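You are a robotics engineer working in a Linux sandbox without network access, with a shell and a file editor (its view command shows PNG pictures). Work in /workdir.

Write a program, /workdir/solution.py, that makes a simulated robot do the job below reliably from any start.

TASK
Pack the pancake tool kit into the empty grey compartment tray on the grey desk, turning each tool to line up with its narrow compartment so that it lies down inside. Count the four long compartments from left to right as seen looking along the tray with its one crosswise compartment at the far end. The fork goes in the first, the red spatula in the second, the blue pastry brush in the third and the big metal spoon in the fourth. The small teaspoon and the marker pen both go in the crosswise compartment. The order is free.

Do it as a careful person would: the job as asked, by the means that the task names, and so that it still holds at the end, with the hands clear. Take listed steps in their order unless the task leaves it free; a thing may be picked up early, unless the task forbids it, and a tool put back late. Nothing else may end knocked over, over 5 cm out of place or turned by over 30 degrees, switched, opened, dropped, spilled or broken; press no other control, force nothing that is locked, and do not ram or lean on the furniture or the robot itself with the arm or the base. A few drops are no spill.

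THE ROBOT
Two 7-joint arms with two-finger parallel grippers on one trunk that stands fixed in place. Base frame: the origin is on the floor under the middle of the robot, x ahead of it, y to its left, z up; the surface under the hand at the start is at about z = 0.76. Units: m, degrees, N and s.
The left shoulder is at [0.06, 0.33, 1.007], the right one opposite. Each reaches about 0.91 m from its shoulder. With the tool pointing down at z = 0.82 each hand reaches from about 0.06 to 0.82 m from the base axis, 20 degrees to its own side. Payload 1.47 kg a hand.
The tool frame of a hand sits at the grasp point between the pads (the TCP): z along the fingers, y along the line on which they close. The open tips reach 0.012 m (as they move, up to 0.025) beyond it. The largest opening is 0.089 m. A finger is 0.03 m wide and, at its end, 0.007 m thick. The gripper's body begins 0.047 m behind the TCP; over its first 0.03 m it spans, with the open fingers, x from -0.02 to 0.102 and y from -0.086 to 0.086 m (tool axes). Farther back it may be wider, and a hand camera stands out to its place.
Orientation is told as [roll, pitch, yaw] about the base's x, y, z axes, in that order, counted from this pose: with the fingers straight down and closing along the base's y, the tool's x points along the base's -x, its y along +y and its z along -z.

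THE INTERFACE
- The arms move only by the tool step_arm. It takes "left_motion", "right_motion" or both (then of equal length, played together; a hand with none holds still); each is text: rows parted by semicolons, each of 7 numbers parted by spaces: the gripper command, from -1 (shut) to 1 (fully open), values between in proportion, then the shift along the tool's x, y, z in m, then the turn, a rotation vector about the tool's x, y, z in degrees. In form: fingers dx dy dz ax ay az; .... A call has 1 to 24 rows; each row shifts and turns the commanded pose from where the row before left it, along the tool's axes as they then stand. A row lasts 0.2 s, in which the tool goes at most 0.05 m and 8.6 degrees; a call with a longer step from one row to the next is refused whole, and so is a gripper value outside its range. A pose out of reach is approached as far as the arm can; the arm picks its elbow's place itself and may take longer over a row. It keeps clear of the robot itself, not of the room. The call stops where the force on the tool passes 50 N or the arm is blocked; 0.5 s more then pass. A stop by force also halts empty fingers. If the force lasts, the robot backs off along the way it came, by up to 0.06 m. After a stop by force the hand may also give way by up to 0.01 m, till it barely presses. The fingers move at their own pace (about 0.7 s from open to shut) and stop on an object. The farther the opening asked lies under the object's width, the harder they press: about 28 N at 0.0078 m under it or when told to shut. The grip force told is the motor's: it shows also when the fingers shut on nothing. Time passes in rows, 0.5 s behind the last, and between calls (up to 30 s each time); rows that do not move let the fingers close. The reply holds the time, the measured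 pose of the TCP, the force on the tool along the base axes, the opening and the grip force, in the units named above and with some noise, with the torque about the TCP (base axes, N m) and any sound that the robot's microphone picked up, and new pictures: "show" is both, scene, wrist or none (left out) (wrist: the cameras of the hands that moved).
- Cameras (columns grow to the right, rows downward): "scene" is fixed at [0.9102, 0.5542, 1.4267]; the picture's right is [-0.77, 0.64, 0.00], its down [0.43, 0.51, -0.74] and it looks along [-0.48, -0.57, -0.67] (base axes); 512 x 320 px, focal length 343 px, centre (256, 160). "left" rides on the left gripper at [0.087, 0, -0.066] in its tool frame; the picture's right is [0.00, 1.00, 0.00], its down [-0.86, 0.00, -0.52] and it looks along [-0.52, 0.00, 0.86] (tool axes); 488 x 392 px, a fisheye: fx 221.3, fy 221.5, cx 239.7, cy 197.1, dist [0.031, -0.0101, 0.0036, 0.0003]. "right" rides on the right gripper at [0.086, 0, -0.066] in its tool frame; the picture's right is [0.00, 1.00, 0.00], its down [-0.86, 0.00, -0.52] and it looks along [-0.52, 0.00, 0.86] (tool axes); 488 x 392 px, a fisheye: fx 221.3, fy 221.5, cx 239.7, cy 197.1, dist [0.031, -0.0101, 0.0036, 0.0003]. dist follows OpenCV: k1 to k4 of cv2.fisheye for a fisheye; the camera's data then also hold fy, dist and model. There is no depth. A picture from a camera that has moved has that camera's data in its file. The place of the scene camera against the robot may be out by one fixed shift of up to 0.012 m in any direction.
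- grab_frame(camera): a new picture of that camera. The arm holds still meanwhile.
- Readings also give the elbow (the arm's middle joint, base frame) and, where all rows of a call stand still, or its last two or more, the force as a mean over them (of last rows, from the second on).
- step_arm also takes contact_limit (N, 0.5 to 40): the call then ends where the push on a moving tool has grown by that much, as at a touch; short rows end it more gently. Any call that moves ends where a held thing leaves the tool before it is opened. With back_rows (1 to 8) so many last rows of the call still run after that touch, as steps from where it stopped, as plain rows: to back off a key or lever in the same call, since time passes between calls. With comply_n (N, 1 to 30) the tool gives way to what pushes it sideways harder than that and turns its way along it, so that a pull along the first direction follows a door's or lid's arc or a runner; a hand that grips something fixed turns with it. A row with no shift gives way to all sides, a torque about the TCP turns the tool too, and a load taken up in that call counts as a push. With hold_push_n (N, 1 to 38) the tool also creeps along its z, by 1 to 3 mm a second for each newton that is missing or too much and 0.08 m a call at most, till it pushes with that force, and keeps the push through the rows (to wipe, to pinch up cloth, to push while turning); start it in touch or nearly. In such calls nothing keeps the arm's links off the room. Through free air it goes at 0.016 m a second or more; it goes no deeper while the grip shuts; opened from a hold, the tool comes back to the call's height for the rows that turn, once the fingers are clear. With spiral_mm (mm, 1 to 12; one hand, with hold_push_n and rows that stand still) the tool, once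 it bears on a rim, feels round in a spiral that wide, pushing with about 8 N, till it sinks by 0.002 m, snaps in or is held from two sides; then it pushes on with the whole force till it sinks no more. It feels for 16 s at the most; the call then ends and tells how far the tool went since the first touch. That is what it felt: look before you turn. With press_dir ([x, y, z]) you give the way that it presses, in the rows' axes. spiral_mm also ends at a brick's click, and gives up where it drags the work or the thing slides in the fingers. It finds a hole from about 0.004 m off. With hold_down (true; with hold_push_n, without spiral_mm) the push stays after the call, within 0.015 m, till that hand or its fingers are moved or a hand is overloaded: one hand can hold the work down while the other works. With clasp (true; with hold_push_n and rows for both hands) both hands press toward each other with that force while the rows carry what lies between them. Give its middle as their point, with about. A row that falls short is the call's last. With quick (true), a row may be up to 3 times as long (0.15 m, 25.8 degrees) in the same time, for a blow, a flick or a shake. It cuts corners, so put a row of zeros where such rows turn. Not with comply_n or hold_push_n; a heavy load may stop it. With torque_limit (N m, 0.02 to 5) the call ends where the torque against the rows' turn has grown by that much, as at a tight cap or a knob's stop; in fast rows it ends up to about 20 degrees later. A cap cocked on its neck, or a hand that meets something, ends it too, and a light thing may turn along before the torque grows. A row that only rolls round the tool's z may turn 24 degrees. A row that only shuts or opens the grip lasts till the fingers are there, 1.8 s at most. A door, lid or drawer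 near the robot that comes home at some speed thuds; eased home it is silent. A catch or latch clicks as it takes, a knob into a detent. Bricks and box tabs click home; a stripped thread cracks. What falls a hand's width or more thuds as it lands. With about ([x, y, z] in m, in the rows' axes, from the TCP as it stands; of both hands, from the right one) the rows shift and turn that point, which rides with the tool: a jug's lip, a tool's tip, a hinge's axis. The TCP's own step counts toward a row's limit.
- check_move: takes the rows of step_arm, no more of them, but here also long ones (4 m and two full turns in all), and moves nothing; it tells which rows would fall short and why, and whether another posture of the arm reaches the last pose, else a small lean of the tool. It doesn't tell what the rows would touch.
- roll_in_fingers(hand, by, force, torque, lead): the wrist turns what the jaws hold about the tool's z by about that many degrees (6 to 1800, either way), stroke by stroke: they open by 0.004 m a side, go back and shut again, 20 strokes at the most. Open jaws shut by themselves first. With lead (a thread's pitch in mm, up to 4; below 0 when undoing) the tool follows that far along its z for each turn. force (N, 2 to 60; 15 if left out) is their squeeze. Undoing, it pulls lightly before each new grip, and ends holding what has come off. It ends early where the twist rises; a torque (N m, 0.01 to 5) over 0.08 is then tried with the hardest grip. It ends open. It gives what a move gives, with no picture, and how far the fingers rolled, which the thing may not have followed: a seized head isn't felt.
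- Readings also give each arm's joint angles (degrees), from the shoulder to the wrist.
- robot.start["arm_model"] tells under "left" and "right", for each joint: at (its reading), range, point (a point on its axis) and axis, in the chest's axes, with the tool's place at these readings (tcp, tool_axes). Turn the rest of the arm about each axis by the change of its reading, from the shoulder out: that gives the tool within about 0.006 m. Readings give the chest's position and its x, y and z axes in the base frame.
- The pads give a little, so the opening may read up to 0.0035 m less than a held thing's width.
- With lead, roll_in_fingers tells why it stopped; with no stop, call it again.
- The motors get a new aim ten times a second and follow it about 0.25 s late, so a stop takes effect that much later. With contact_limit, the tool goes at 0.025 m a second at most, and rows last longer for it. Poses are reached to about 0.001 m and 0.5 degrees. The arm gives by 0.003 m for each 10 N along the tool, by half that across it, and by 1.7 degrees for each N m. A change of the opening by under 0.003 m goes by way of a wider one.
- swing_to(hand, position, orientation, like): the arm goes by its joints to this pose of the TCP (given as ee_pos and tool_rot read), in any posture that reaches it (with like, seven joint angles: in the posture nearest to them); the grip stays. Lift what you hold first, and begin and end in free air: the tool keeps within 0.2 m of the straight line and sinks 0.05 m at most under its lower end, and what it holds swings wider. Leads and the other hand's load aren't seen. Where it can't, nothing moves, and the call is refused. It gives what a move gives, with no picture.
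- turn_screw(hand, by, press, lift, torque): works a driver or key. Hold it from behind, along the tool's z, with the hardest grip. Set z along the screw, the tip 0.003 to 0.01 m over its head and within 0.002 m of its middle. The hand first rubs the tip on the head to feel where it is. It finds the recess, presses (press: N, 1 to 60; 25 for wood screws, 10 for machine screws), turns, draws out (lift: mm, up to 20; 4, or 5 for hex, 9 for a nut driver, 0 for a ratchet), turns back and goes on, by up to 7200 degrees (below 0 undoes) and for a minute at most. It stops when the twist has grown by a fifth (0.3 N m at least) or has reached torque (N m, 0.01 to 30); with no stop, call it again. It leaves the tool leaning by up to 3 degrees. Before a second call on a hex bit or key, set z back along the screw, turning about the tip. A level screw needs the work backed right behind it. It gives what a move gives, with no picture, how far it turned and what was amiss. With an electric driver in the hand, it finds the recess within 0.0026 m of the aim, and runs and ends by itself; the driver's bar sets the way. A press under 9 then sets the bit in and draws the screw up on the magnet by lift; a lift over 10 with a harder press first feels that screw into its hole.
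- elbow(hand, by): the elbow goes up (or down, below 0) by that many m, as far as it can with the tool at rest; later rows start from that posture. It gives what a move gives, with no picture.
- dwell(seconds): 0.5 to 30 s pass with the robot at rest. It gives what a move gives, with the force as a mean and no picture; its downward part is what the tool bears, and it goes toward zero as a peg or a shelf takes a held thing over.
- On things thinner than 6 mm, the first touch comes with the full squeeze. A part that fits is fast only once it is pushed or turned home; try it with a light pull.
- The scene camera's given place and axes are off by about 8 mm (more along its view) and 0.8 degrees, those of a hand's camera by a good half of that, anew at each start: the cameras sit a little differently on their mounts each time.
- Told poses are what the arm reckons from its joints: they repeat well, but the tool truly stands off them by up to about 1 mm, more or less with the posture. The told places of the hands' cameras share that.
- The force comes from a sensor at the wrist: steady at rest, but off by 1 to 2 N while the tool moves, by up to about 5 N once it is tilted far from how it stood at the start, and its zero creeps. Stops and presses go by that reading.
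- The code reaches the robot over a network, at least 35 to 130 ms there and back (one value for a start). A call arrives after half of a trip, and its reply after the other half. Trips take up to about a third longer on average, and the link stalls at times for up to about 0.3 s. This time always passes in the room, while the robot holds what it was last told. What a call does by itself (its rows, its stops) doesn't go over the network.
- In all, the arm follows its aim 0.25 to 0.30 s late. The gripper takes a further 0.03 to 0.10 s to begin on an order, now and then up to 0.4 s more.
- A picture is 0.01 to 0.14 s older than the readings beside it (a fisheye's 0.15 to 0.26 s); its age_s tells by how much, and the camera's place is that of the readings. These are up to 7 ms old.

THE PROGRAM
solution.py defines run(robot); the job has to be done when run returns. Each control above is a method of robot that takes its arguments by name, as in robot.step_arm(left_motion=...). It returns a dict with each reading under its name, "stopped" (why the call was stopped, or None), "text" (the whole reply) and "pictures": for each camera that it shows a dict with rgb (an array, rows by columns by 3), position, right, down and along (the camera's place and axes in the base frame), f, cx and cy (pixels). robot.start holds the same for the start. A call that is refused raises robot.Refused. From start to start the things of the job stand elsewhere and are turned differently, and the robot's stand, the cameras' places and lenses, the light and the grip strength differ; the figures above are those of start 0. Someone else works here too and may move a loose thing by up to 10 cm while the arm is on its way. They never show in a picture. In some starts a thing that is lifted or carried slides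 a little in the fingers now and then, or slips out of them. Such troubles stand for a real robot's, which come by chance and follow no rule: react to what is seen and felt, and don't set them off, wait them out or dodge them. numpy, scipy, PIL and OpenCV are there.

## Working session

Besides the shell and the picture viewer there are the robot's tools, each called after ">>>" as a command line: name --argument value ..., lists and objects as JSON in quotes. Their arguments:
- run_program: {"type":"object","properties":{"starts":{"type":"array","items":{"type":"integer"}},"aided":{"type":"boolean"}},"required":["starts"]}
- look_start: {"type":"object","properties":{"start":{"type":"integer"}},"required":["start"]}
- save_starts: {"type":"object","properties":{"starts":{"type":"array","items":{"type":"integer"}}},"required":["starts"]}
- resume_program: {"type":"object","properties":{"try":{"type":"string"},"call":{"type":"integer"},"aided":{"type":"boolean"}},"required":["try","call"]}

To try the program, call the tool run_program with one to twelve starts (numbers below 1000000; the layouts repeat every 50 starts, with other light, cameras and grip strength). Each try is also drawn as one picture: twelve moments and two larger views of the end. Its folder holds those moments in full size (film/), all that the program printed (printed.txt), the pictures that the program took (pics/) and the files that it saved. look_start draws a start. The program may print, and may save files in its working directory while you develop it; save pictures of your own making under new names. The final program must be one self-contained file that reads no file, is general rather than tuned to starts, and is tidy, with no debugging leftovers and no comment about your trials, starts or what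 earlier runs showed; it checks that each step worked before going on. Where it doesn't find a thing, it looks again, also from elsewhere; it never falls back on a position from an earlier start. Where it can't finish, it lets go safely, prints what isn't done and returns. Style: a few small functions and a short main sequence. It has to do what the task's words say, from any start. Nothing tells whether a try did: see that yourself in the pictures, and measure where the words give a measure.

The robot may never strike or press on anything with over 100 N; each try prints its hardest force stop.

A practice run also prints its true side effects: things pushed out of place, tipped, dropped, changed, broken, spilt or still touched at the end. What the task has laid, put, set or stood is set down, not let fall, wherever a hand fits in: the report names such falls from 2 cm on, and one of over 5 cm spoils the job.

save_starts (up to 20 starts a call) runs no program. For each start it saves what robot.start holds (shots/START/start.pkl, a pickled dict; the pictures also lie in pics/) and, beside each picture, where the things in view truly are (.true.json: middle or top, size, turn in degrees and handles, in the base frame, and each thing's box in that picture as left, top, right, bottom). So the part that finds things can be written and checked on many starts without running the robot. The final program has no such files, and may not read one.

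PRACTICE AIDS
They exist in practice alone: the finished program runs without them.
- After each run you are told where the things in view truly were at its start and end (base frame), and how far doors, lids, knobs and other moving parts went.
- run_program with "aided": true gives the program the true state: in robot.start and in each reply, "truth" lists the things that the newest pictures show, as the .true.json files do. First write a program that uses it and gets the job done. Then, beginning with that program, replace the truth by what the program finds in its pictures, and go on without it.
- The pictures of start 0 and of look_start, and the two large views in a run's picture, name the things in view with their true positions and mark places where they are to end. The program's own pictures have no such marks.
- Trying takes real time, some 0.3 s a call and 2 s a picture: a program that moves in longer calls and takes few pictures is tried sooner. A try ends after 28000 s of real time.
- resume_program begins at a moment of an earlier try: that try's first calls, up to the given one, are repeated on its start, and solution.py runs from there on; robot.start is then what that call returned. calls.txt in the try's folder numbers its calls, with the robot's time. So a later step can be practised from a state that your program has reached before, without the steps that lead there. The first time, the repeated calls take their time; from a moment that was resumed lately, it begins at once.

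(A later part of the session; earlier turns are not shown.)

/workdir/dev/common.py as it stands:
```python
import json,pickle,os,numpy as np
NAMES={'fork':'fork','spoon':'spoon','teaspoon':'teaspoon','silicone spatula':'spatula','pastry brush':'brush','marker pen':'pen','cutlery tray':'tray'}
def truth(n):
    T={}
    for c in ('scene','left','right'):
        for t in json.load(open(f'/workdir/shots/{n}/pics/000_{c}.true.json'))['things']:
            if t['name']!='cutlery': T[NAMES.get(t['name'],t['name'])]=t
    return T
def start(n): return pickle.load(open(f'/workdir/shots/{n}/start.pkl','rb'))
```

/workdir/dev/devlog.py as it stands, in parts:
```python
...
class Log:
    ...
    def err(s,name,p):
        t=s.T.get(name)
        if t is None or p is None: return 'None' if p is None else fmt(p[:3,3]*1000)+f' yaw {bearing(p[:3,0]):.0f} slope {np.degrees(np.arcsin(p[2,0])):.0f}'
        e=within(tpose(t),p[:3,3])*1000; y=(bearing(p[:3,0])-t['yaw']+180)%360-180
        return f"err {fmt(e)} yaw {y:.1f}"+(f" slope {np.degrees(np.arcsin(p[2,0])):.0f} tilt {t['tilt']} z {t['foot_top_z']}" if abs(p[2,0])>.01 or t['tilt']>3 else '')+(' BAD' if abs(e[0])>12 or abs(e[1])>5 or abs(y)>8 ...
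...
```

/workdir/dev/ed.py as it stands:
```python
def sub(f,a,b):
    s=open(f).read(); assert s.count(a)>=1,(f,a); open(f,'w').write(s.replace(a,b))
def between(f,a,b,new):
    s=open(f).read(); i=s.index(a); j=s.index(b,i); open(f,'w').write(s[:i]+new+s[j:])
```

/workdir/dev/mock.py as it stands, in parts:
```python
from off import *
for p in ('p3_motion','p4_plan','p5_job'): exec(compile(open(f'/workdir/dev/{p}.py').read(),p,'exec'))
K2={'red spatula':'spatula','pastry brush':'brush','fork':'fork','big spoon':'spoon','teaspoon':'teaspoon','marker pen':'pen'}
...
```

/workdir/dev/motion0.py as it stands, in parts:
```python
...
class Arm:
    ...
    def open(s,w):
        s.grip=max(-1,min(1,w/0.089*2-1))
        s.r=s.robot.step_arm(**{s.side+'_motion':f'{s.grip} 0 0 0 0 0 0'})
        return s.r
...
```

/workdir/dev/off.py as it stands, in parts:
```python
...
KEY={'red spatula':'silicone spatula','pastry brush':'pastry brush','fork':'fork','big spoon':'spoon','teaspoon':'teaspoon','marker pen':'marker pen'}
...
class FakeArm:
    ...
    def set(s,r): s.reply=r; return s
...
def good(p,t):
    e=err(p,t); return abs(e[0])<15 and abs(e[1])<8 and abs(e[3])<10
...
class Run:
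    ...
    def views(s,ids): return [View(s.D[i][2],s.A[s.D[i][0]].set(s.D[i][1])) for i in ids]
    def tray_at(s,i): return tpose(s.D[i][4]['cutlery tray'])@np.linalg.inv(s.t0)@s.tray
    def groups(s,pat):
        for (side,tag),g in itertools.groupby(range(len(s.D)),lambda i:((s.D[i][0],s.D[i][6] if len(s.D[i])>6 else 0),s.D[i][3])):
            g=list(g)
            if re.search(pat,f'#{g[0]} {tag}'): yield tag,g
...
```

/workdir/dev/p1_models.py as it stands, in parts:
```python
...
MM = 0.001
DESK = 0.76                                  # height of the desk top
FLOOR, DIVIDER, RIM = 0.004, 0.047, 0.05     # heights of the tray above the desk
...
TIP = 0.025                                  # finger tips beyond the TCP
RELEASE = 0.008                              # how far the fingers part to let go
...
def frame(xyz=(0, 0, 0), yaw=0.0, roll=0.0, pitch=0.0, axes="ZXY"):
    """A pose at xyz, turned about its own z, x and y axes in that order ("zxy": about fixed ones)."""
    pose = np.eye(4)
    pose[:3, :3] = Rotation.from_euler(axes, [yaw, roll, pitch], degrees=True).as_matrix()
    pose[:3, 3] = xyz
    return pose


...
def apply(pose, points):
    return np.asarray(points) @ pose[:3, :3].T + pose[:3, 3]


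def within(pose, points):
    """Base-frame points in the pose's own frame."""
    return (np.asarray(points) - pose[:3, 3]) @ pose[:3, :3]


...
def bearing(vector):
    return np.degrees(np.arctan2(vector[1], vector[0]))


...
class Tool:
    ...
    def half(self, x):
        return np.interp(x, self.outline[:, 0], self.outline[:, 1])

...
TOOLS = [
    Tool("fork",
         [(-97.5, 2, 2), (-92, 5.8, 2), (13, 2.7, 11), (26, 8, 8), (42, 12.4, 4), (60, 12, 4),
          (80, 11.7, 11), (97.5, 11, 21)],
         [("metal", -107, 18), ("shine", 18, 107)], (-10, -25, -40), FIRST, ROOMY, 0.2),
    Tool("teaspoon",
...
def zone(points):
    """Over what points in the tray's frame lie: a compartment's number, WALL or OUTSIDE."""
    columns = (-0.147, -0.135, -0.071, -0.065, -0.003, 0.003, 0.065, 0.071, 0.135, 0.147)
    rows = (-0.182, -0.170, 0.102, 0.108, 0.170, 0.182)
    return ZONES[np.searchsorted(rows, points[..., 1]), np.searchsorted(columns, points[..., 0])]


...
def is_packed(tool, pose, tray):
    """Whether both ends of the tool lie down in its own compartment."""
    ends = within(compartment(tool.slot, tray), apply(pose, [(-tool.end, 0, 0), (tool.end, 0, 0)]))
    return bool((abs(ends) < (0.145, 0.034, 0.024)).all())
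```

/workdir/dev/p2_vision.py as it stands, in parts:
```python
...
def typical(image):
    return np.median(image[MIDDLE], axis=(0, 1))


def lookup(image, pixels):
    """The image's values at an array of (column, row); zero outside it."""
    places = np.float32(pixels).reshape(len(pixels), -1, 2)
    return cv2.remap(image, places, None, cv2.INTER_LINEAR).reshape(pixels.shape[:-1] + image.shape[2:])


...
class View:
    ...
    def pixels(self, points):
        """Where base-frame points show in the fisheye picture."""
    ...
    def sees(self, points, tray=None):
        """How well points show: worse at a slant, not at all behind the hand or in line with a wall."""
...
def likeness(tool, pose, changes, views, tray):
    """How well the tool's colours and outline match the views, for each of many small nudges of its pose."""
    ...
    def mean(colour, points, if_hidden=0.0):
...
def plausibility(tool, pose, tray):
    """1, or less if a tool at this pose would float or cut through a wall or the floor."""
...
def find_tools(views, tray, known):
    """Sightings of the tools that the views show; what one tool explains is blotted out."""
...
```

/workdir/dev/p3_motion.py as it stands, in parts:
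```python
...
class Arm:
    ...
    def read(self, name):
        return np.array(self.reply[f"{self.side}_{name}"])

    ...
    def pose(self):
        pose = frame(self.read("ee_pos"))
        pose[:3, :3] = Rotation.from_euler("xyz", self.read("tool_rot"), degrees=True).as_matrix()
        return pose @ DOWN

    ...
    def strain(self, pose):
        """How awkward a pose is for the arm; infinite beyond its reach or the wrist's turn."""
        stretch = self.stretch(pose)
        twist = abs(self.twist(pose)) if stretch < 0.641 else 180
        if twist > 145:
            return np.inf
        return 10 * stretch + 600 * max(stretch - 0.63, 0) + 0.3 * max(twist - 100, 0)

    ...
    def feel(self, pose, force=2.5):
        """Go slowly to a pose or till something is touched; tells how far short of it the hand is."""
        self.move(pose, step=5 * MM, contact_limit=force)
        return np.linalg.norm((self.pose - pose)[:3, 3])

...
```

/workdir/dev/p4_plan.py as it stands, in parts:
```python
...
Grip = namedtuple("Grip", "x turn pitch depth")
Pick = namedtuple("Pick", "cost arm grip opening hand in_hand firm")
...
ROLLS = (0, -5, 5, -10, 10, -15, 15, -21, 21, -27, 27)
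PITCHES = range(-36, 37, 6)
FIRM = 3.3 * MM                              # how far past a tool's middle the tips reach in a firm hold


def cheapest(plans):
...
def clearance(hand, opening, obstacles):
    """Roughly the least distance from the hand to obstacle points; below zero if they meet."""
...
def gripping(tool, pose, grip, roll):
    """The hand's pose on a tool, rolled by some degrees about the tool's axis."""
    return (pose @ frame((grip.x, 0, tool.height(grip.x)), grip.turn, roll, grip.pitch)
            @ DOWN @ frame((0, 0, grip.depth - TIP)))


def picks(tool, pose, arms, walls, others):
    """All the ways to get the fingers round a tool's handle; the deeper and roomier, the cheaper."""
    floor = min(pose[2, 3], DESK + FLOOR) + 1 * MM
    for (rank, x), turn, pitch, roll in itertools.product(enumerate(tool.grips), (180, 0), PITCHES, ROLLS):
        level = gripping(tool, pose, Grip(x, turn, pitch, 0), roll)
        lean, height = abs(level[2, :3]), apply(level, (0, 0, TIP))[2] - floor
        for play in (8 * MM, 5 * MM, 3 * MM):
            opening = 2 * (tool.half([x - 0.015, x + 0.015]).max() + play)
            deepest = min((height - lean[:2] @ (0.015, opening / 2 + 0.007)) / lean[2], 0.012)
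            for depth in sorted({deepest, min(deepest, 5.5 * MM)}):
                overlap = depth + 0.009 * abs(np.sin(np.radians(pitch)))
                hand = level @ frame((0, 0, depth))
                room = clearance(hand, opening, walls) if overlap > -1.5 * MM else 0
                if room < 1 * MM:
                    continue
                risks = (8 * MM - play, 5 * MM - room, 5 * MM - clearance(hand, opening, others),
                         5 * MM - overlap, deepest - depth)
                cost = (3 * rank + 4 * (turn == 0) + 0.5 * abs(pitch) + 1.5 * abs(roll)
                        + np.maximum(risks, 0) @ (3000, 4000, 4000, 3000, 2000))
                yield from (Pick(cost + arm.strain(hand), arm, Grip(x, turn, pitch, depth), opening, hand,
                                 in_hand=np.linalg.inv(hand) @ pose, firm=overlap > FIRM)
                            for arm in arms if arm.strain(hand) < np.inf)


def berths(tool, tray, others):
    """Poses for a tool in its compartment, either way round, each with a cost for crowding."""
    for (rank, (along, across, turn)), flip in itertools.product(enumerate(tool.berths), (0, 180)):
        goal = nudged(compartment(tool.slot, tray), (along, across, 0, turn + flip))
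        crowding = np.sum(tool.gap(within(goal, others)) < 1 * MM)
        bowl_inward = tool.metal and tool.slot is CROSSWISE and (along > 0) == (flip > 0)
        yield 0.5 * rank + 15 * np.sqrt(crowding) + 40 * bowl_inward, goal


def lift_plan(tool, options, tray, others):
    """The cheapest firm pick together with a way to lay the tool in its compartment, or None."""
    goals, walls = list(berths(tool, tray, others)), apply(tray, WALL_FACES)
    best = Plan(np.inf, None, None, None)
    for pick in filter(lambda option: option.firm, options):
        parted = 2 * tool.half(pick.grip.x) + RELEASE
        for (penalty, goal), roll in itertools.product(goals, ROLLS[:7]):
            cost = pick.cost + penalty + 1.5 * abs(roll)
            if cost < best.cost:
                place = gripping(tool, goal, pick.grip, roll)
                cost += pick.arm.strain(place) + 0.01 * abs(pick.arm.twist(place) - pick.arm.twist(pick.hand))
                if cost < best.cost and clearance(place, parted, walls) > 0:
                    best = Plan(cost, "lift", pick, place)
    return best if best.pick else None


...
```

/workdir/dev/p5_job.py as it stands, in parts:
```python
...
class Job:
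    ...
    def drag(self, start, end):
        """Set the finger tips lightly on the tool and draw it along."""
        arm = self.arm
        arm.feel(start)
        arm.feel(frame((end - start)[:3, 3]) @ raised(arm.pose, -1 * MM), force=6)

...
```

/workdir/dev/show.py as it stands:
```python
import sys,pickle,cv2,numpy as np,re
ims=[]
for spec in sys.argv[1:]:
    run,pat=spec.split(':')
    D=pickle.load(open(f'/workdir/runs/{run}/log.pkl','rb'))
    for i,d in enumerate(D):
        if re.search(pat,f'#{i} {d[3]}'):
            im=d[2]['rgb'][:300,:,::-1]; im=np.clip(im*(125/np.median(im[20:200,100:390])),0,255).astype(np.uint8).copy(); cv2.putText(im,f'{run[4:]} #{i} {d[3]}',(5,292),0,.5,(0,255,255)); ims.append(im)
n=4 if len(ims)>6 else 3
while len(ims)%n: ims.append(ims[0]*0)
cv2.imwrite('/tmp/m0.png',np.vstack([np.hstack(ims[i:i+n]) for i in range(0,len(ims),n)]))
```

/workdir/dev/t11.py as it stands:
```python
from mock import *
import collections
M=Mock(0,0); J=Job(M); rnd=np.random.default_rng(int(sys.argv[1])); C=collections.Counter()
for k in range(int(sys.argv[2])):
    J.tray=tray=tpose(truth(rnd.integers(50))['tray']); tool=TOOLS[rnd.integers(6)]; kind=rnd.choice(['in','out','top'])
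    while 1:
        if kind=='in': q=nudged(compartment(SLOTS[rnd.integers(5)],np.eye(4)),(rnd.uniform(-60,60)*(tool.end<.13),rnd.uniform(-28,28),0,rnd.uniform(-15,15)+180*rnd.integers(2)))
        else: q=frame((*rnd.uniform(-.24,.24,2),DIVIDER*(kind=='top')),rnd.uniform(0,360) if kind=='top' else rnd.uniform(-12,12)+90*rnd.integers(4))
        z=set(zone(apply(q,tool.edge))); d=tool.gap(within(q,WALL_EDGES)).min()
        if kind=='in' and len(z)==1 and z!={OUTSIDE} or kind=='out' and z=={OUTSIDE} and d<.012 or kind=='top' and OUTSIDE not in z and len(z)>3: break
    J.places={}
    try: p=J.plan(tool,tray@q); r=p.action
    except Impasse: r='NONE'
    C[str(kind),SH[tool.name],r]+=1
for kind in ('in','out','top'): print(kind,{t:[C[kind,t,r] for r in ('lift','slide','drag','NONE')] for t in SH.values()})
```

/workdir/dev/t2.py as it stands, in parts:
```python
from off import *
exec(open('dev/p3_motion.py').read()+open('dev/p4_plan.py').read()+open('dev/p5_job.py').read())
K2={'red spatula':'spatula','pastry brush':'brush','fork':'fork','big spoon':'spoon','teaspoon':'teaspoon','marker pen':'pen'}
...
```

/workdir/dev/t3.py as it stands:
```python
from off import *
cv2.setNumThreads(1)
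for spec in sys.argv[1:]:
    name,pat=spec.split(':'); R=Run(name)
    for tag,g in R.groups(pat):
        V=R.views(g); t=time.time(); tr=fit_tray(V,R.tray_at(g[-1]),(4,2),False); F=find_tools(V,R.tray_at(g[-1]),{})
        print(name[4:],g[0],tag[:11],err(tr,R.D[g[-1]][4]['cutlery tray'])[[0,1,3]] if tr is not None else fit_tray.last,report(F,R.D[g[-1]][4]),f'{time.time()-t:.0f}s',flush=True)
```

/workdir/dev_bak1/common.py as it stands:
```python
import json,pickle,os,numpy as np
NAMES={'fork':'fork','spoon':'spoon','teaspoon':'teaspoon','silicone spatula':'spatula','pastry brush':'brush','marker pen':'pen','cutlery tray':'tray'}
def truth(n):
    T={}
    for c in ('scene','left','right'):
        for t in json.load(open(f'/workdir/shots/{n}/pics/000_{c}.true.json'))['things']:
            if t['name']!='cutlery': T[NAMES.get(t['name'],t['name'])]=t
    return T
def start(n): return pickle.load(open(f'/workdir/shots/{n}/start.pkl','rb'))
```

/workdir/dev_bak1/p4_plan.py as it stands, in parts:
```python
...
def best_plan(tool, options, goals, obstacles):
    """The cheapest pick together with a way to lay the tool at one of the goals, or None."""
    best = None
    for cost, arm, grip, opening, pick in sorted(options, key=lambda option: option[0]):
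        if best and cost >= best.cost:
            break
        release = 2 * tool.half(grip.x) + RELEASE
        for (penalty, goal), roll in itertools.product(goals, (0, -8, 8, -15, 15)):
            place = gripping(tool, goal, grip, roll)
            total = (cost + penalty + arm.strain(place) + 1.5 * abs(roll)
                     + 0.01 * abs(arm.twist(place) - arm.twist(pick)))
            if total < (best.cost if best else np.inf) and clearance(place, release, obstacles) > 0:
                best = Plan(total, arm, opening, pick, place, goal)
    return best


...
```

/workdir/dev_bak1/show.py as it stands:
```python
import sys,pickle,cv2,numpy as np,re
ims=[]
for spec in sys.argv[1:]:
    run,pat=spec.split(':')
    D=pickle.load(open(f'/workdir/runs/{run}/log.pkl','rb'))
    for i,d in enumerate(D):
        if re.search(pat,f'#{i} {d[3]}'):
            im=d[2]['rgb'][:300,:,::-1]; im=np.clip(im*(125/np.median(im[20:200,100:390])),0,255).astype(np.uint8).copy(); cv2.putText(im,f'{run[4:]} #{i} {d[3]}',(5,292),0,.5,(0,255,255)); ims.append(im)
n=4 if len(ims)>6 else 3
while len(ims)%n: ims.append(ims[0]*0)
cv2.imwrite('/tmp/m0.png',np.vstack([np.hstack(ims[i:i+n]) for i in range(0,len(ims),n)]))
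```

View /tmp/m0.png

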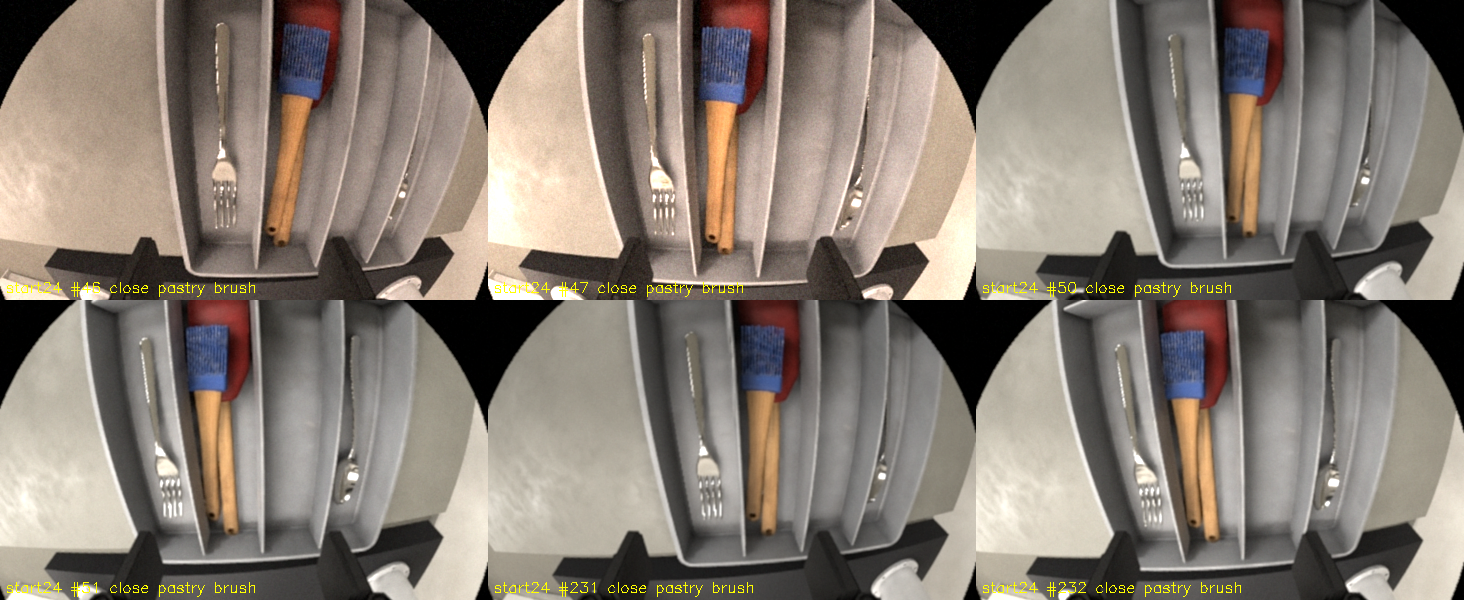

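```bash
cd /workdir/dev; cat > /tmp/e1.py <<'EOF'
import sys; sys.path.insert(0,'/workdir/dev')
from ed import *
between('p4_plan.py','def picks(','def berths(','''def picks(tool, pose, arms, walls, others):
    """All the ways to get the fingers round a tool's handle, as deep as the floor allows."""
    floor = min(pose[2, 3], DESK + FLOOR) + 1 * MM
    for (rank, x), turn, pitch, roll in itertools.product(enumerate(tool.grips), (180, 0), PITCHES, ROLLS):
        level = gripping(tool, pose, Grip(x, turn, pitch, 0), roll)
        lean, height = abs(level[2, :3]), apply(level, (0, 0, TIP))[2] - floor
        for play in (8 * MM, 5 * MM, 3 * MM):
            opening = 2 * (tool.half([x - 0.015, x + 0.015]).max() + play)
            depth = min((height - lean[:2] @ (0.015, opening / 2 + 0.007)) / lean[2], DEEP)
            overlap = depth + 0.009 * abs(np.sin(np.radians(pitch)))
            hand, shallow = (level @ frame((0, 0, down)) for down in (depth, min(depth, DEEP / 2)))
            room = clearance(shallow, opening, walls) if overlap > -1.5 * MM else 0
            if room < 1 * MM:
                continue
            risks = (8 * MM - play, 5 * MM - overlap, 5 * MM - room,
                     2 * MM - clearance(hand, opening, walls), 5 * MM - clearance(hand, opening, others))
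            cost = (3 * rank + 4 * (turn == 0) + 0.5 * abs(pitch) + 1.5 * abs(roll)
                    + np.maximum(risks, 0) @ (3000, 3000, 4000, 4000, 4000))
            for arm in arms:
                if arm.strain(hand) < np.inf:
                    yield Pick(cost + arm.strain(hand), arm, Grip(x, turn, pitch, depth), opening, hand,
                               in_hand=np.linalg.inv(hand) @ pose, firm=overlap > FIRM)


''')
sub('p4_plan.py','''in a firm hold
''','''in a firm hold
DEEP = 12 * MM                               # and how far at the most
''')
sub('p5_job.py','''        arm.feel(start)
''','''        arm.feel(start @ frame((0, 0, DEEP)))
''')
EOF
python /tmp/e1.py; export OMP_NUM_THREADS=1; (python t11.py 2 60) 2>&1 | tail -8 & python mock.py 0 35; wait; grep -n "DRAG" -A3 ../runs/015_start21/dev.txt | cut -c1-200
```

```text
0 115 6 0.6454
pastry brush: it slipped out of the fingers
35 156 6 0.6394
in {'spat': [3, 0, 0, 0], 'brush': [0, 0, 1, 0], 'fork': [4, 0, 1, 0], 'spoon': [4, 0, 0, 0], 'tea': [4, 0, 0, 0], 'pen': [4, 0, 0, 0]}
out {'spat': [2, 0, 0, 0], 'brush': [4, 1, 0, 0], 'fork': [4, 1, 1, 0], 'spoon': [4, 0, 0, 0], 'tea': [2, 0, 0, 0], 'pen': [3, 0, 0, 0]}
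top {'spat': [1, 0, 0, 0], 'brush': [0, 0, 4, 0], 'fork': [0, 0, 0, 0], 'spoon': [1, 0, 0, 0], 'tea': [5, 0, 0, 0], 'pen': [0, 0, 6, 0]}
43: 407.3 plan pastry brush left cost -17 x -0.06 depth 0.0 open 0 pick 125 -0 -0 place 125 -0 -0 DRAG -16 -11
44- 440.8 inspect #38 pastry brush l err -1 0 4 yaw -0.1 [0.58] [('red', 0.08)] 
45- 440.8 plan pastry brush left cost 22 x -0.012 depth 5.5 open 33 pick 125 0 0 place 90 0 0 
46- 468.6  SETBACK grasp Setback('the fingers did not close on its handle')
--
61: 706.5 plan pastry brush left cost -15 x -0.06 depth 0.0 open 0 pick 122 2 1 place 122 2 1 DRAG -17 -11
62- 732.5 inspect #62 pastry brush l err -1 0 4 yaw -0.3 [0.57] [('red', 0.09)] 
63- 732.5 plan pastry brush left cost 24 x -0.012 depth 5.5 open 33 pick 123 -0 0 place 90 0 0 
64- 752.5   grasped w 0.0192
```

```bash
cd /workdir/dev; cat > /tmp/e1.py <<'EOF'
import sys; sys.path.insert(0,'/workdir/dev')
from ed import *
sub('p4_plan.py','''        parted = 2 * tool.half(pick.grip.x) + RELEASE
''','''        grip = pick.grip._replace(depth=min(pick.grip.depth, tool.height(pick.grip.x) - 1 * MM))
        parted = 2 * tool.half(grip.x) + RELEASE
''')
sub('p4_plan.py','place = gripping(tool, goal, pick.grip, roll)','place = gripping(tool, goal, grip, roll)')
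EOF
python /tmp/e1.py; export OMP_NUM_THREADS=1; (python t11.py 2 60) 2>&1 | tail -8 & python mock.py 0 35; wait
```

```text
0 115 6 0.6454
pastry brush: it slipped out of the fingers
35 156 6 0.6394
in {'spat': [3, 0, 0, 0], 'brush': [0, 0, 1, 0], 'fork': [4, 0, 1, 0], 'spoon': [4, 0, 0, 0], 'tea': [4, 0, 0, 0], 'pen': [4, 0, 0, 0]}
out {'spat': [2, 0, 0, 0], 'brush': [4, 1, 0, 0], 'fork': [4, 1, 1, 0], 'spoon': [4, 0, 0, 0], 'tea': [2, 0, 0, 0], 'pen': [3, 0, 0, 0]}
top {'spat': [1, 0, 0, 0], 'brush': [4, 0, 0, 0], 'fork': [0, 0, 0, 0], 'spoon': [1, 0, 0, 0], 'tea': [5, 0, 0, 0], 'pen': [6, 0, 0, 0]}
```

```bash
cd /workdir/runs; for d in 015_*; do echo -n "$d: "; grep "survey right" $d/dev.txt | head -1 | sed 's/err//g; s/yaw//g' | cut -c20-230; done; python - <<'EOF'
import glob,re
R=[]
for f in sorted(glob.glob('01[025]_*/dev.txt')):
    seen=set()
    for l in open(f):
        m=re.search(r'(inspect|UNSURE) #(\d+) (fork|teaspoon|big spoon) . (err.*?) \[([\d.]+)\] \[\(\'(\w+)\', ([\d.]+)\)\]',l)
        if m: R.append((float(m[5])/float(m[7]),f[:-8],m[2],m[3],m[5],m[6],m[7],'BAD' in l,'PACKED' in l,m[3] not in seen)); seen.add(m[3])
R.sort(); print(len(R))
for r in R[:22]: print(round(r[0],2),*r[1:])
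import numpy as np
print(np.percentile([r[0] for r in R if r[-1]],[0,5,10,25,50]))
EOF
```

```text
015_start15:  tray  -0 1 0  0.1 | for  2 -1 0  0.7 | tea  -7 -1 0  -0.7 | big  -4 0 0  -0.1 | red  1 -1 0  -0.9 | pas  -0 -1 0  -0.2 | mar  3 1 0  -0.1
015_start16:  tray  1 -2 0  0.2 | for  -0 1 0  -0.7 | tea  -1 -2 8  2.2 slope -3 tilt 0 z [0.76, 0.774] | big  -1 2 0  2.0 | red  1 1 0  -0.6 | pas  1 1 0  0.4 | mar  1 -0 0  0.4
015_start18:  tray  -0 1 0  0.1 | for  0 1 0  -0.7 | tea  1 -2 0  -3.7 | big  2 -0 0  -0.5 | red  1 -0 0  -0.3 | pas  -2 1 0  0.5 | mar  2 1 0  0.2
015_start21:  tray  1 0 0  -0.0 | for  -0 -1 0  0.2 | tea  -3 -2 0  -1.2 | big  2 -1 0  -0.0 | red  0 -1 0  -0.3 | pas  -1 -0 0  0.2 | mar  1 1 0  0.9
015_start23:  tray  -0 1 0  -0.0 | for  -0 -0 0  0.3 | tea  -0 2 11  -1.6 slope -11 tilt 0 z [0.76, 0.774] | big  -0 1 0  -0.9 | red  1 -0 0  -0.3 | pas  -1 -1 0  1.0 | mar  1 1 0  0.1
015_start24:  tray  0 1 0  -0.6 | for  4 1 0  1.9 | tea  5 -1 0  -2.2 | big  -5 1 0  0.7 | red  -1 1 0  -0.4 | pas  -2 1 0  -0.4 | mar  3 -1 0  -0.4
015_start26:  tray  -1 1 0  -0.6 | for  215 4 0  -13.2 BAD | tea  4 -2 0  5.3 | big  1 -0 0  -0.2 | red  -0 -0 0  -0.7 | pas  -1 0 0  -0.5 | mar  1 2 0  0.1
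015_start27:  tray  -2 1 0  0.3 | for  203 235 -9  37.3 slope -2 tilt 0 z [0.76, 0.782] BAD | tea  3 -0 0  -0.5 | big  5 0 0  3.1 | red  1 -1 0  0.4 | pas  -1 1 0  -0.2 | mar  2 2 0  -0.9
234
0.79 015_start24 219 big spoon 0.22 tea 0.28 False True False
0.87 012_start22 62 big spoon 0.26 tea 0.3 False True False
0.88 012_start11 38 teaspoon 0.23 big 0.26 False True False
0.89 012_start22 89 big spoon 0.25 tea 0.28 False True False
0.89 015_start24 163 big spoon 0.25 tea 0.28 False True False
0.91 015_start16 25 big spoon 0.21 tea 0.23 False True False
0.96 015_start24 118 big spoon 0.27 for 0.28 False True False
0.96 015_start24 191 big spoon 0.27 for 0.28 False True False
0.97 012_start46 88 big spoon 0.28 tea 0.29 False True False
1.0 012_start11 181 teaspoon 0.28 for 0.28 False True False
1.0 012_start11 43 big spoon 0.28 tea 0.28 False True False
1.0 015_start15 18 big spoon 0.29 tea 0.29 False False True
1.0 015_start16 54 big spoon 0.25 tea 0.25 False True False
1.0 015_start18 71 big spoon 0.24 tea 0.24 False True False
1.0 015_start26 60 big spoon 0.3 tea 0.3 False False True
1.04 012_start13 91 teaspoon 0.28 for 0.27 False True False
1.04 015_start24 25 big spoon 0.28 tea 0.27 False False False
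1.04 015_start26 91 teaspoon 0.27 for 0.26 False True False
1.04 015_start18 40 big spoon 0.26 tea 0.25 False True False
1.07 012_start11 216 big spoon 0.3 tea 0.28 False True False
1.07 012_start13 93 big spoon 0.3 tea 0.28 False True False
1.07 012_start22 21 big spoon 0.3 for 0.28 False True False
[1.         1.19645733 1.27270531 1.35606061 1.6375    ]
```

```bash
cd /workdir/dev; export OMP_NUM_THREADS=1; python t3.py '015_start26:^#(0|4) ' '015_start15:^#(0|4|18) ' & python t3.py '015_start27:^#(0|4) ' '015_start16:^#(0|4|25) '; wait; head -12 ../runs/015_start27/dev.txt | cut -c1-250; python show.py '015_start27:^#[0-7] '
```

```text
start27 0 survey [-0.6  0.8  0. ]  fork 0/28 216 236 0 38 BAD | spoon 28/27 - | spat 67/6 1 -1 0 0 | brush 64/7 -1 1 0 0 | pen 57/37 2 2 0 -1 | 23s
start26 0 survey [-0.8 -1.2 -0.6]  fork 0/30 215 4 0 -13 BAD | spoon 28/17 -3 2 0 1 | spat 73/31 0 0 0 -1 | brush 65/0 -1 0 0 -1 | pen 63/37 1 2 0 0 | 24s
start27 4 survey [-1.7  0.9  0.3]  fork 32/21 0 1 0 -1 | tea 29/20 3 0 0 0 | spoon 30/20 6 0 0 3 | pen 47/39 -1 1 0 -2 | 19s
start26 4 survey [-1.   0.7 -0.6]  fork 22/24 -11 -4 3 7 p-12 | tea 32/19 4 -2 0 5 | spoon 33/21 1 0 0 0 | pen 46/37 7 1 0 0 | 21s
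start16 0 survey [0.9 0.2 0.2]  fork 20/17 0 0 1 -1 p3 | spat 66/4 1 1 0 -1 | brush 60/6 1 1 0 0 | pen 67/32 1 0 0 0 | 18s
start15 0 survey [ 0.2 -0.7 -0. ]  fork 0/26 -261 6 0 171 BAD | spoon 29/18 -4 0 0 0 | spat 72/12 1 -1 0 -1 | brush 62/29 0 -1 0 0 | pen 58/37 3 1 0 0 | 23s
start16 4 survey [ 0.5 -1.8  0.2]  fork 29/26 0 1 0 -1 | tea 28/18 -1 -2 8 2 p-2 | spoon 28/17 1 0 0 1 | pen 0/40 632 590 2 40 p9 BAD | 22s
start15 4 survey [-0.5  1.4  0.1]  fork 35/20 2 -1 0 1 | tea 26/19 -7 -1 0 -1 | spoon 24/21 2 6 10 -3 p-5 | pen 57/57 520 -735 0 -52 BAD | 20s
start16 25 close spoon [ 0.5 -1.8  0.2]  spoon 21/13 2 -1 0 0 | pen 42/25 0 6 13 -3 p-7 | 7s
start15 18 close spoon [-0.5  1.4  0.1]  spoon 29/10 3 1 0 0 | 6s
   3.2    swing right 83 -22 -50 118 -17 77 -141 -> 26 -14 -1 119 -0 74 -155 2.0
  24.6 survey left tray err -1 1 0 yaw 0.0 | for err 203 235 -9 yaw 37.3 slope -2 tilt 0 z [0.76, 0.782] BAD | tea None | big None | red err 1 -1 0 yaw 0.4 | pas err -1 1 0 yaw -0.2 | mar err 2 2 0 yaw -0.9
  71.4 survey right tray err -2 1 0 yaw 0.3 | for err 203 235 -9 yaw 37.3 slope -2 tilt 0 z [0.76, 0.782] BAD | tea err 3 -0 0 yaw -0.5 | big err 5 0 0 yaw 3.1 | red err 1 -1 0 yaw 0.4 | pas err -1 1 0 yaw -0.2 | mar err 2 2 0 yaw -0.9
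 108.3 UNSURE #8 fork r err 112 158 0 yaw 41.7 BAD [0.25] [('tea', 0.08)] 
 117.4 UNSURE #10 fork r None [] [('for', 0.39)] 
 134.4 sweep for err -4 1 0 yaw -0.9 | tea err 3 -0 0 yaw -0.5 | big err 4 -0 0 yaw 3.7 | red err 1 -1 0 yaw 0.4 | pas err -3 1 0 yaw 0.3 | mar err 2 2 0 yaw -0.9
 153.8    swing right 94 28 -51 86 21 77 41 -> 56 20 -1 87 0 74 54 2.6
 160.2 inspect #17 fork r err 0 1 0 yaw 0.1 [0.34] [('big', 0.12)] 
 160.2 plan fork right cost 5 x -0.01 depth 8.0 open 24 pick -128 0 0 place -90 0 0 
 173.4   grasped w 0.0084
 185.0 UNSURE #19 fork r err 3 0 34 yaw 1.0 slope -19 tilt 170 z [0.764, 0.82] [0.33] [('tea', 0.19)] 
 196.4 inspect #21 fork r err -3 1 25 yaw 0.4 slope -21 tilt 170 z [0.764, 0.82] [0.35] [('tea', 0.22)] 
```

View /tmp/m0.png

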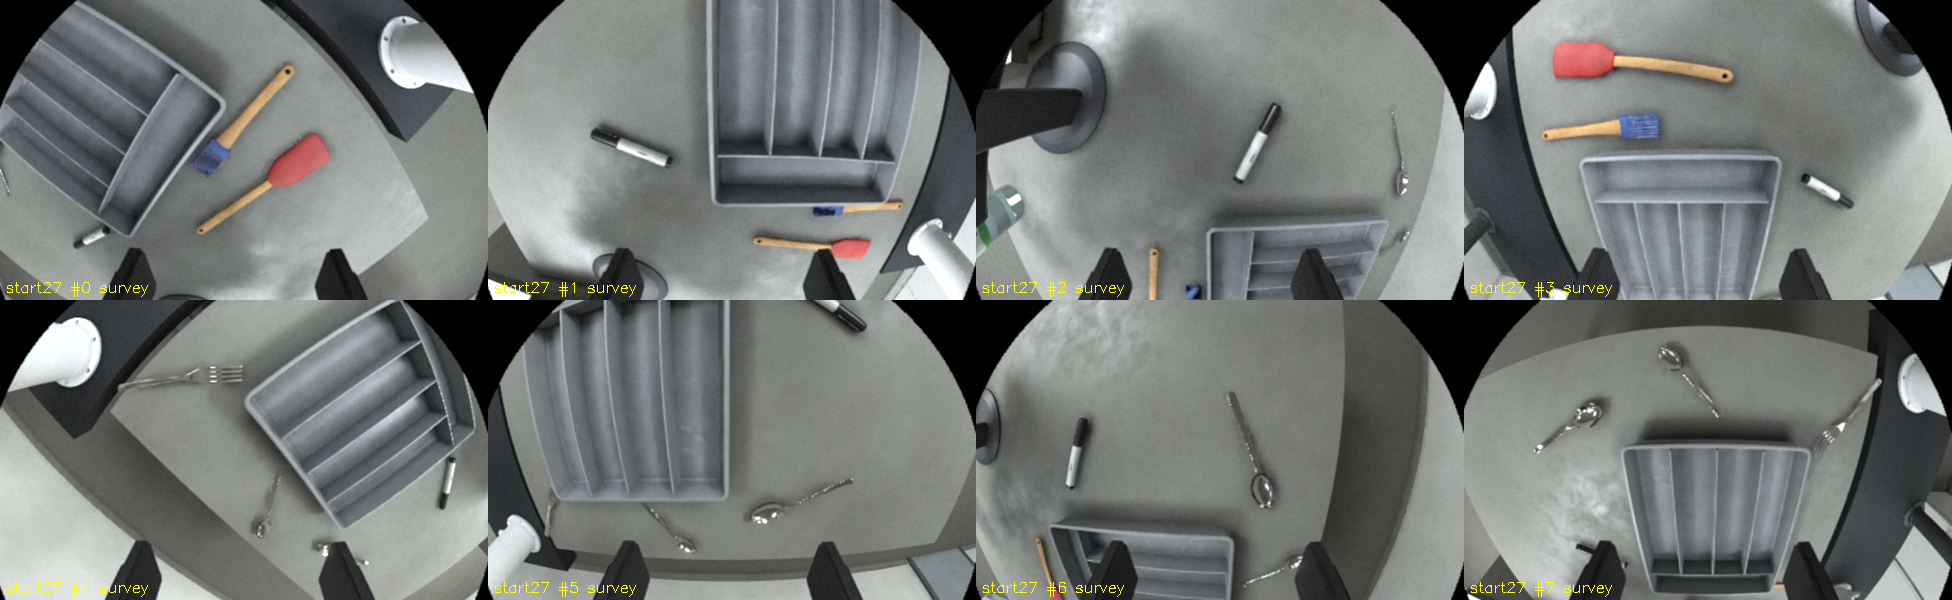

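```bash
cd /workdir/dev; cat > t12.py <<'EOF'
# collect candidates of many picture groups
from off import *
cv2.setNumThreads(1)
for name in sys.argv[1:]:
    R=Run(name); out=[]; last={}
    for tag,g in R.groups('survey|close|sweep'):
        T=R.D[g[-1]][4]
        key=(tag,R.D[g[0]][0],tuple(np.round(np.ravel([T[k]['centre'] for k in (KEY.values() if 'close' not in tag else [tag[6:]]) if k in T]),2)))
        if key in last or len(g)<2 or len(g)>5: continue
        last[key]=1
        V=R.views(g); tray=R.tray_at(g[-1]); F=find_tools(V,tray,{})
        out.append((tag,g,[(s,p,t.name,flat,t in F and F[t].pose is p) for s,p,t,_,flat in find_tools.last if s>.16]))
    pickle.dump(out,open(f'/tmp/cand_{name}.pkl','wb')); print(name,len(out),flush=True)
EOF
export OMP_NUM_THREADS=1; python t12.py 015_start15 015_start16 015_start18 015_start21 012_start11 012_start13 010_start2 010_start20 010_start31 010_start35 > /tmp/a.log 2>&1 & python t12.py 015_start23 015_start24 015_start26 015_start27 012_start22 012_start10 010_start38 010_start44 010_start5 010_start9 > /tmp/b.log 2>&1; wait; cat /tmp/a.log /tmp/b.log
```

```text
Still running in the background as job /tmp/bash_jobs.1000/da9d6d61c16f (pid 5218).
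```

```bash
cd /workdir/dev; cat /tmp/a.log /tmp/b.log; cat > t13.py <<'EOF'
from off import *
import glob
NT={t.name:t for t in TOOLS}
rows=[]
for f in sorted(glob.glob('/tmp/cand_*.pkl')):
    name=f[10:-4]; R=Run(name)
    for tag,g,C in pickle.load(open(f,'rb')):
        T=R.D[g[-1]][4]; tray=R.tray_at(g[-1]); V=None
        for s,p,tn,flat,chosen in C:
            t=NT[tn]
            if not chosen or not(t.metal or tn=='marker pen'): continue
            V=V or R.views(g)
            ok=KEY[tn] in T and good(p,T[KEY[tn]])
            near=[k for k in KEY.values() if k in T and np.linalg.norm(p[:2,3]-T[k]['centre'][:2])<.06 and abs((bearing(p[:3,0])-T[k]['yaw']+90)%180-90)<20]
            x=np.linspace(-t.end,t.end,40); d=w=dk=0
            for v in V:
                P=[apply(p,np.c_[x,sd*(t.half(x)+.009),t.height(x)]) for sd in(-1,1)]
                L=[lookup(v.maps['level'],v.pixels(q)) for q in P]; W=v.sees(P[0])*v.sees(P[1])
                d+=((L[0]-L[1])*W).sum(); w+=W.sum(); dk+=((np.minimum(*L)-typical(v.maps['level']))*W).sum()
            likeness(t,p,np.zeros((1,6)),V,tray)
            rows.append(dict(run=name,g=g[0],tag=tag,tool=tn,s=s,pl=plausibility(t,p,tray),flat=flat,ok=ok,near=near,pos=p[:3,3],zone=int(zone(within(tray,p[:3,3]))),asym=abs(d)/max(w,1e-6),dark=dk/max(w,1e-6),cues=likeness.last,seen=sum(v.sees(apply(p,t.edge),tray).mean() for v in V),pose=p,packed=is_packed(t,p,tray)))
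pickle.dump(rows,open('/tmp/rows.pkl','wb'))
EOF
```

```text
015_start15 18
015_start16 19
015_start18 22
015_start21 22
015_start23 24
015_start24 42
```

```bash
cat /tmp/a.log /tmp/b.log | wc -l
```

```text
16
```

```bash
cd /workdir/dev; export OMP_NUM_THREADS=1; python t13.py; cat > t14.py <<'EOF'
import pickle,numpy as np
R=pickle.load(open('/tmp/rows.pkl','rb')); np.set_printoptions(precision=2,suppress=True,linewidth=200)
for pen in (0,1):
  for close in (0,1):
    G=[r for r in R if r['ok'] and (r['tool']=='marker pen')==pen and ('close' in r['tag'])==close]
    print('pen' if pen else 'metal','close' if close else 'far',len(G),'s',np.percentile([r['s'] for r in G],[0,2,10,50]),'asym',np.percentile([r['asym'] for r in G],[50,90,98,100]),'dark',np.percentile([r['dark'] for r in G],[0,2,10,50]))
B=[r for r in R if not r['ok'] and not r['near']]
print(len(B),'false;',sum(not r['ok'] and bool(r['near']) for r in R),'near some tool')
for r in sorted(B,key=lambda r:(r['tool']=='marker pen',r['zone']!=0,'close' in r['tag'],r['asym'])):
    if r['asym']<.45 and r['pos'][0]>.16: print(r['run'][:3]+r['run'][9:],r['g'],r['tag'][:9],r['tool'][:4],f"{r['s']:.2f} {r['pl']} {'F' if r['flat'] else 'p'}",r['pos'],r['zone'],f"a{r['asym']:.2f} d{r['dark']:.2f} v{r['seen']:.1f}",'PACKED' if r['packed'] else '')
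EOF
python t14.py
```

```text
metal far 194 s [0.2  0.21 0.24 0.28] asym [0.12 0.32 0.43 0.58] dark [-0.67 -0.6  -0.48 -0.2 ]
metal close 340 s [0.2  0.22 0.25 0.33] asym [0.13 0.36 0.51 0.76] dark [-0.84 -0.58 -0.41 -0.16]
pen far 76 s [0.36 0.37 0.41 0.53] asym [0.16 0.3  0.51 0.55] dark [-0.94 -0.71 -0.56 -0.36]
pen close 64 s [0.37 0.38 0.47 0.6 ] asym [0.15 0.39 0.58 0.71] dark [-0.71 -0.64 -0.5  -0.34]
42 false; 75 near some tool
01526 31 sweep fork 0.24 1 F [ 0.2  -0.14  0.76] 0 a0.39 d-0.66 v1.6 
01213 63 close mar teas 0.26 1 p [0.51 0.19 0.83] 0 a0.09 d-0.12 v1.0 
01222 58 close for teas 0.23 1 p [ 0.62 -0.03  0.78] 4 a0.03 d0.01 v0.7 
01044 32 close pas fork 0.23 1 p [0.44 0.04 0.8 ] 1 a0.03 d-0.22 v0.8 
01524 38 close sil fork 0.26 1 p [0.48 0.04 0.77] 1 a0.06 d-0.05 v0.9 
01213 30 close spo fork 0.26 1 p [ 0.61 -0.06  0.78] 1 a0.08 d-0.04 v1.3 
01210 49 close pas teas 0.25 1 p [ 0.4  -0.16  0.77] 1 a0.09 d0.12 v0.8 
01526 70 close pas fork 0.41 1 p [0.38 0.07 0.78] 1 a0.20 d-0.26 v0.7 
01213 98 close sil teas 0.28 1 p [0.54 0.12 0.79] 4 a0.26 d-0.42 v0.8 
01516 42 survey mark 0.44 1 F [0.18 0.36 0.76] 0 a0.24 d-0.61 v1.2 
01524 17 close tea mark 0.37 1 p [ 0.47 -0.01  0.8 ] -1 a0.27 d-0.26 v1.5 
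```

```bash
cd /workdir/dev; python - <<'EOF'
import pickle,numpy as np
R=pickle.load(open('/tmp/rows.pkl','rb')); np.set_printoptions(precision=2,suppress=True,linewidth=200)
KEY={'fork':'fork','big spoon':'spoon','teaspoon':'teaspoon','marker pen':'marker pen'}
B=[r for r in R if not r['ok'] and not r['near']]
print([f"{r['tool'][:1]} s{r['s']:.2f} x{r['pos'][0]:.2f} a{r['asym']:.2f} d{r['dark']:.1f}" for r in sorted(B,key=lambda r:r['asym']) if not(r['asym']<.45 and r['pos'][0]>.16)])
N=[r for r in R if not r['ok'] and r['near']]
print('bad pose, right identity',sum(KEY[r['tool']] in r['near'] for r in N))
for r in N:
    target=r['tag'][6:] if 'close' in r['tag'] else None
    if KEY[r['tool']] not in r['near'] and (target is None or target in r['near'] or target==KEY[r['tool']]) or target==KEY[r['tool']]: print(r['run'][:3]+r['run'][9:],r['g'],r['tag'][:9],r['tool'][:4],'on',r['near'],f"{r['s']:.2f} {r['pl']} {'F' if r['flat'] else 'p'}",r['pos'],r['zone'],f"a{r['asym']:.2f} v{r['seen']:.1f}",'PACKED' if r['packed'] else '')
G=[r for r in R if r['ok'] and r['tag']=='close '+KEY[r['tool']]]
print(len(G),np.percentile([r['seen'] for r in G],[0,2,10,50]),sorted((round(float(r['s']),2),r['tool'][:3],r['run'][:3]+r['run'][9:],r['g']) for r in G)[:12])
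import glob
for f in sorted(glob.glob('/tmp/cand_*.pkl')):
    name=f[10:-4]; txt=open(f'/workdir/runs/{name}/dev.txt').read()
    for tag,g,C in pickle.load(open(f,'rb')):
        if tag[6:] in KEY.values() and f'inspect #{g[0]} ' in txt and not any(r['run']==name and r['g']==g[0] for r in G): print('missed',name,g[0],tag,end='; ')
EOF
```

```text
['t s0.22 x0.63 a0.47 d-0.7', 'f s0.40 x0.46 a0.48 d-0.2', 'f s0.20 x0.43 a0.52 d-0.6', 'm s0.39 x0.23 a0.58 d-0.4', 't s0.22 x0.19 a0.66 d-0.8', 'f s0.22 x0.14 a0.68 d-0.7', 'f s0.20 x0.14 a0.68 d-0.7', 'f s0.21 x0.14 a0.70 d-0.7', 'f s0.20 x0.13 a0.72 d-0.7', 'f s0.32 x0.19 a0.84 d-0.7', 'm s0.37 x0.23 a0.85 d-0.7', 'f s0.25 x0.19 a0.86 d-0.3', 'm s0.38 x0.09 a0.90 d-0.5', 'm s0.37 x0.09 a0.92 d-0.5', 'f s0.25 x0.20 a0.96 d-0.9', 'f s0.21 x0.21 a0.96 d-1.1', 'f s0.23 x0.20 a1.03 d-0.9', 'f s0.27 x0.20 a1.06 d-1.0', 'f s0.21 x0.20 a1.14 d-0.9', 'm s0.38 x0.09 a1.29 d-1.0', 'm s0.40 x0.08 a1.29 d-1.0', 'f s0.27 x0.25 a1.29 d-1.0', 'f s0.22 x0.20 a1.29 d-1.1', 'm s0.39 x0.08 a1.30 d-0.9', 'm s0.38 x0.09 a1.31 d-1.0', 'm s0.36 x0.09 a1.31 d-0.9', 'f s0.25 x0.20 a1.32 d-1.1', 'm s0.36 x0.09 a1.33 d-1.1', 'm s0.37 x0.09 a1.36 d-0.9', 'f s0.23 x0.20 a1.42 d-1.3', 'm s0.38 x0.25 a1.46 d-1.4']
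bad pose, right identity 30
01020 51 sweep big  on ['teaspoon'] 0.22 1 F [0.56 0.19 0.76] 5 a0.42 v3.6 
01035 52 sweep fork on ['teaspoon'] 0.28 1 F [ 0.7  -0.    0.76] 5 a0.63 v0.9 
01210 10 close for fork on ['fork'] 0.29 1 F [ 0.44 -0.24  0.76] 0 a0.82 v1.3 
01210 60 close mar fork on ['marker pen'] 0.22 1 F [ 0.27 -0.04  0.76] 5 a0.17 v1.7 
01210 116 close spo fork on ['pastry brush', 'spoon'] 0.21 1 p [0.4  0.04 0.77] 4 a0.00 v1.9 
01211 84 survey teas on ['spoon'] 0.32 1 p [ 0.64 -0.1   0.77] 4 a0.08 v1.0 
01211 84 survey big  on ['teaspoon'] 0.22 1 p [0.49 0.08 0.76] 5 a0.19 v2.7 
01211 88 survey mark on ['teaspoon'] 0.37 1 p [0.5  0.09 0.77] 5 a0.28 v1.7 PACKED
01211 88 survey fork on ['marker pen'] 0.37 1 p [0.56 0.1  0.77] 5 a0.12 v1.2 
01222 66 close pas teas on ['pastry brush', 'marker pen'] 0.24 1 F [0.52 0.14 0.76] 5 a0.87 v0.9 PACKED
01222 81 survey teas on ['spoon'] 0.27 1 F [ 0.64 -0.02  0.76] 4 a0.21 v1.8 
01518 10 close for teas on ['fork'] 0.24 1 p [ 0.33 -0.02  0.78] 0 a0.01 v1.7 
01523 21 close tea teas on ['fork'] 0.28 1 p [ 0.43 -0.1   0.76] 1 a0.01 v1.2 
01523 23 sweep fork on ['teaspoon'] 0.34 1 F [ 0.61 -0.33  0.76] 0 a0.24 v1.4 
01524 219 close spo teas on ['spoon'] 0.28 1 F [ 0.38 -0.17  0.76] 4 a0.29 v1.9 
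01526 10 sweep teas on ['spoon'] 0.24 1 F [ 0.78 -0.12  0.76] 0 a0.17 v0.8 
01526 10 sweep big  on ['fork'] 0.21 1 F [ 0.25 -0.13  0.76] 0 a0.07 v2.2 
01526 81 survey big  on ['teaspoon'] 0.22 1 p [ 0.64 -0.04  0.77] 5 a0.18 v1.4 
225 [1.04 1.43 1.79 1.95] [(0.21, 'big', '01516', 25), (0.22, 'big', '01038', 21), (0.23, 'tea', '01516', 20), (0.23, 'tea', '01523', 30), (0.23, 'tea', '01526', 55), (0.24, 'big', '0109', 61), (0.25, 'big', '0105', 21), (0.25, 'tea', '0102', 42), (0.25, 'tea', '0109', 56), (0.25, 'tea', '01515', 13), (0.26, 'big', '01020', 30), (0.26, 'big', '01222', 62)]
missed 010_start5 45 close teaspoon; missed 015_start24 219 close spoon; 
```

```bash
cd /workdir/dev; cat common.py; python - <<'EOF'
from off import *
import json,glob
S=set()
for n in range(50):
    for f in glob.glob(f'/workdir/shots/{n}/pics/*.true.json'):
        J=json.load(open(f)); J=J if isinstance(J,list) else J.get('things',J)
        for t in J:
            if t['name'] in('monitor',): S.add((tuple(t['centre']),tuple(t['size']),t['yaw']))
print(S)
for k in ('pen','spatula','brush','spoon','teaspoon','fork','tray'):
    P=np.array([truth(n)[k]['centre'] for n in range(50)]); print(k,P.min(0)[:2]*1000,P.max(0)[:2]*1000, (P[:,:2]@(.485,.875)).max().round(3),(P[:,:2]@(.485,.875)).argmax())
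EOF
```

```text
import json,pickle,os,numpy as np
NAMES={'fork':'fork','spoon':'spoon','teaspoon':'teaspoon','silicone spatula':'spatula','pastry brush':'brush','marker pen':'pen','cutlery tray':'tray'}
def truth(n):
    T={}
    for c in ('scene','left','right'):
        for t in json.load(open(f'/workdir/shots/{n}/pics/000_{c}.true.json'))['things']:
            if t['name']!='cutlery': T[NAMES.get(t['name'],t['name'])]=t
    return T
def start(n): return pickle.load(open(f'/workdir/shots/{n}/start.pkl','rb'))
{((0.837, 0.474, 0.985), (0.384, 0.179, 0.45), -29.0)}
pen [543. -29.] [852. 340.] 0.596 8
spatula [328. 233.] [556. 354.] 0.546 39
brush [268.  31.] [536. 290.] 0.486 3
spoon [ 471. -347.] [894.  46.] 0.37 18
teaspoon [ 256. -355.] [593. -92.] 0.078 37
fork [ 225. -344.] [594.   4.] 0.169 3
tray [352. -72.] [646.  66.] 0.371 16
```

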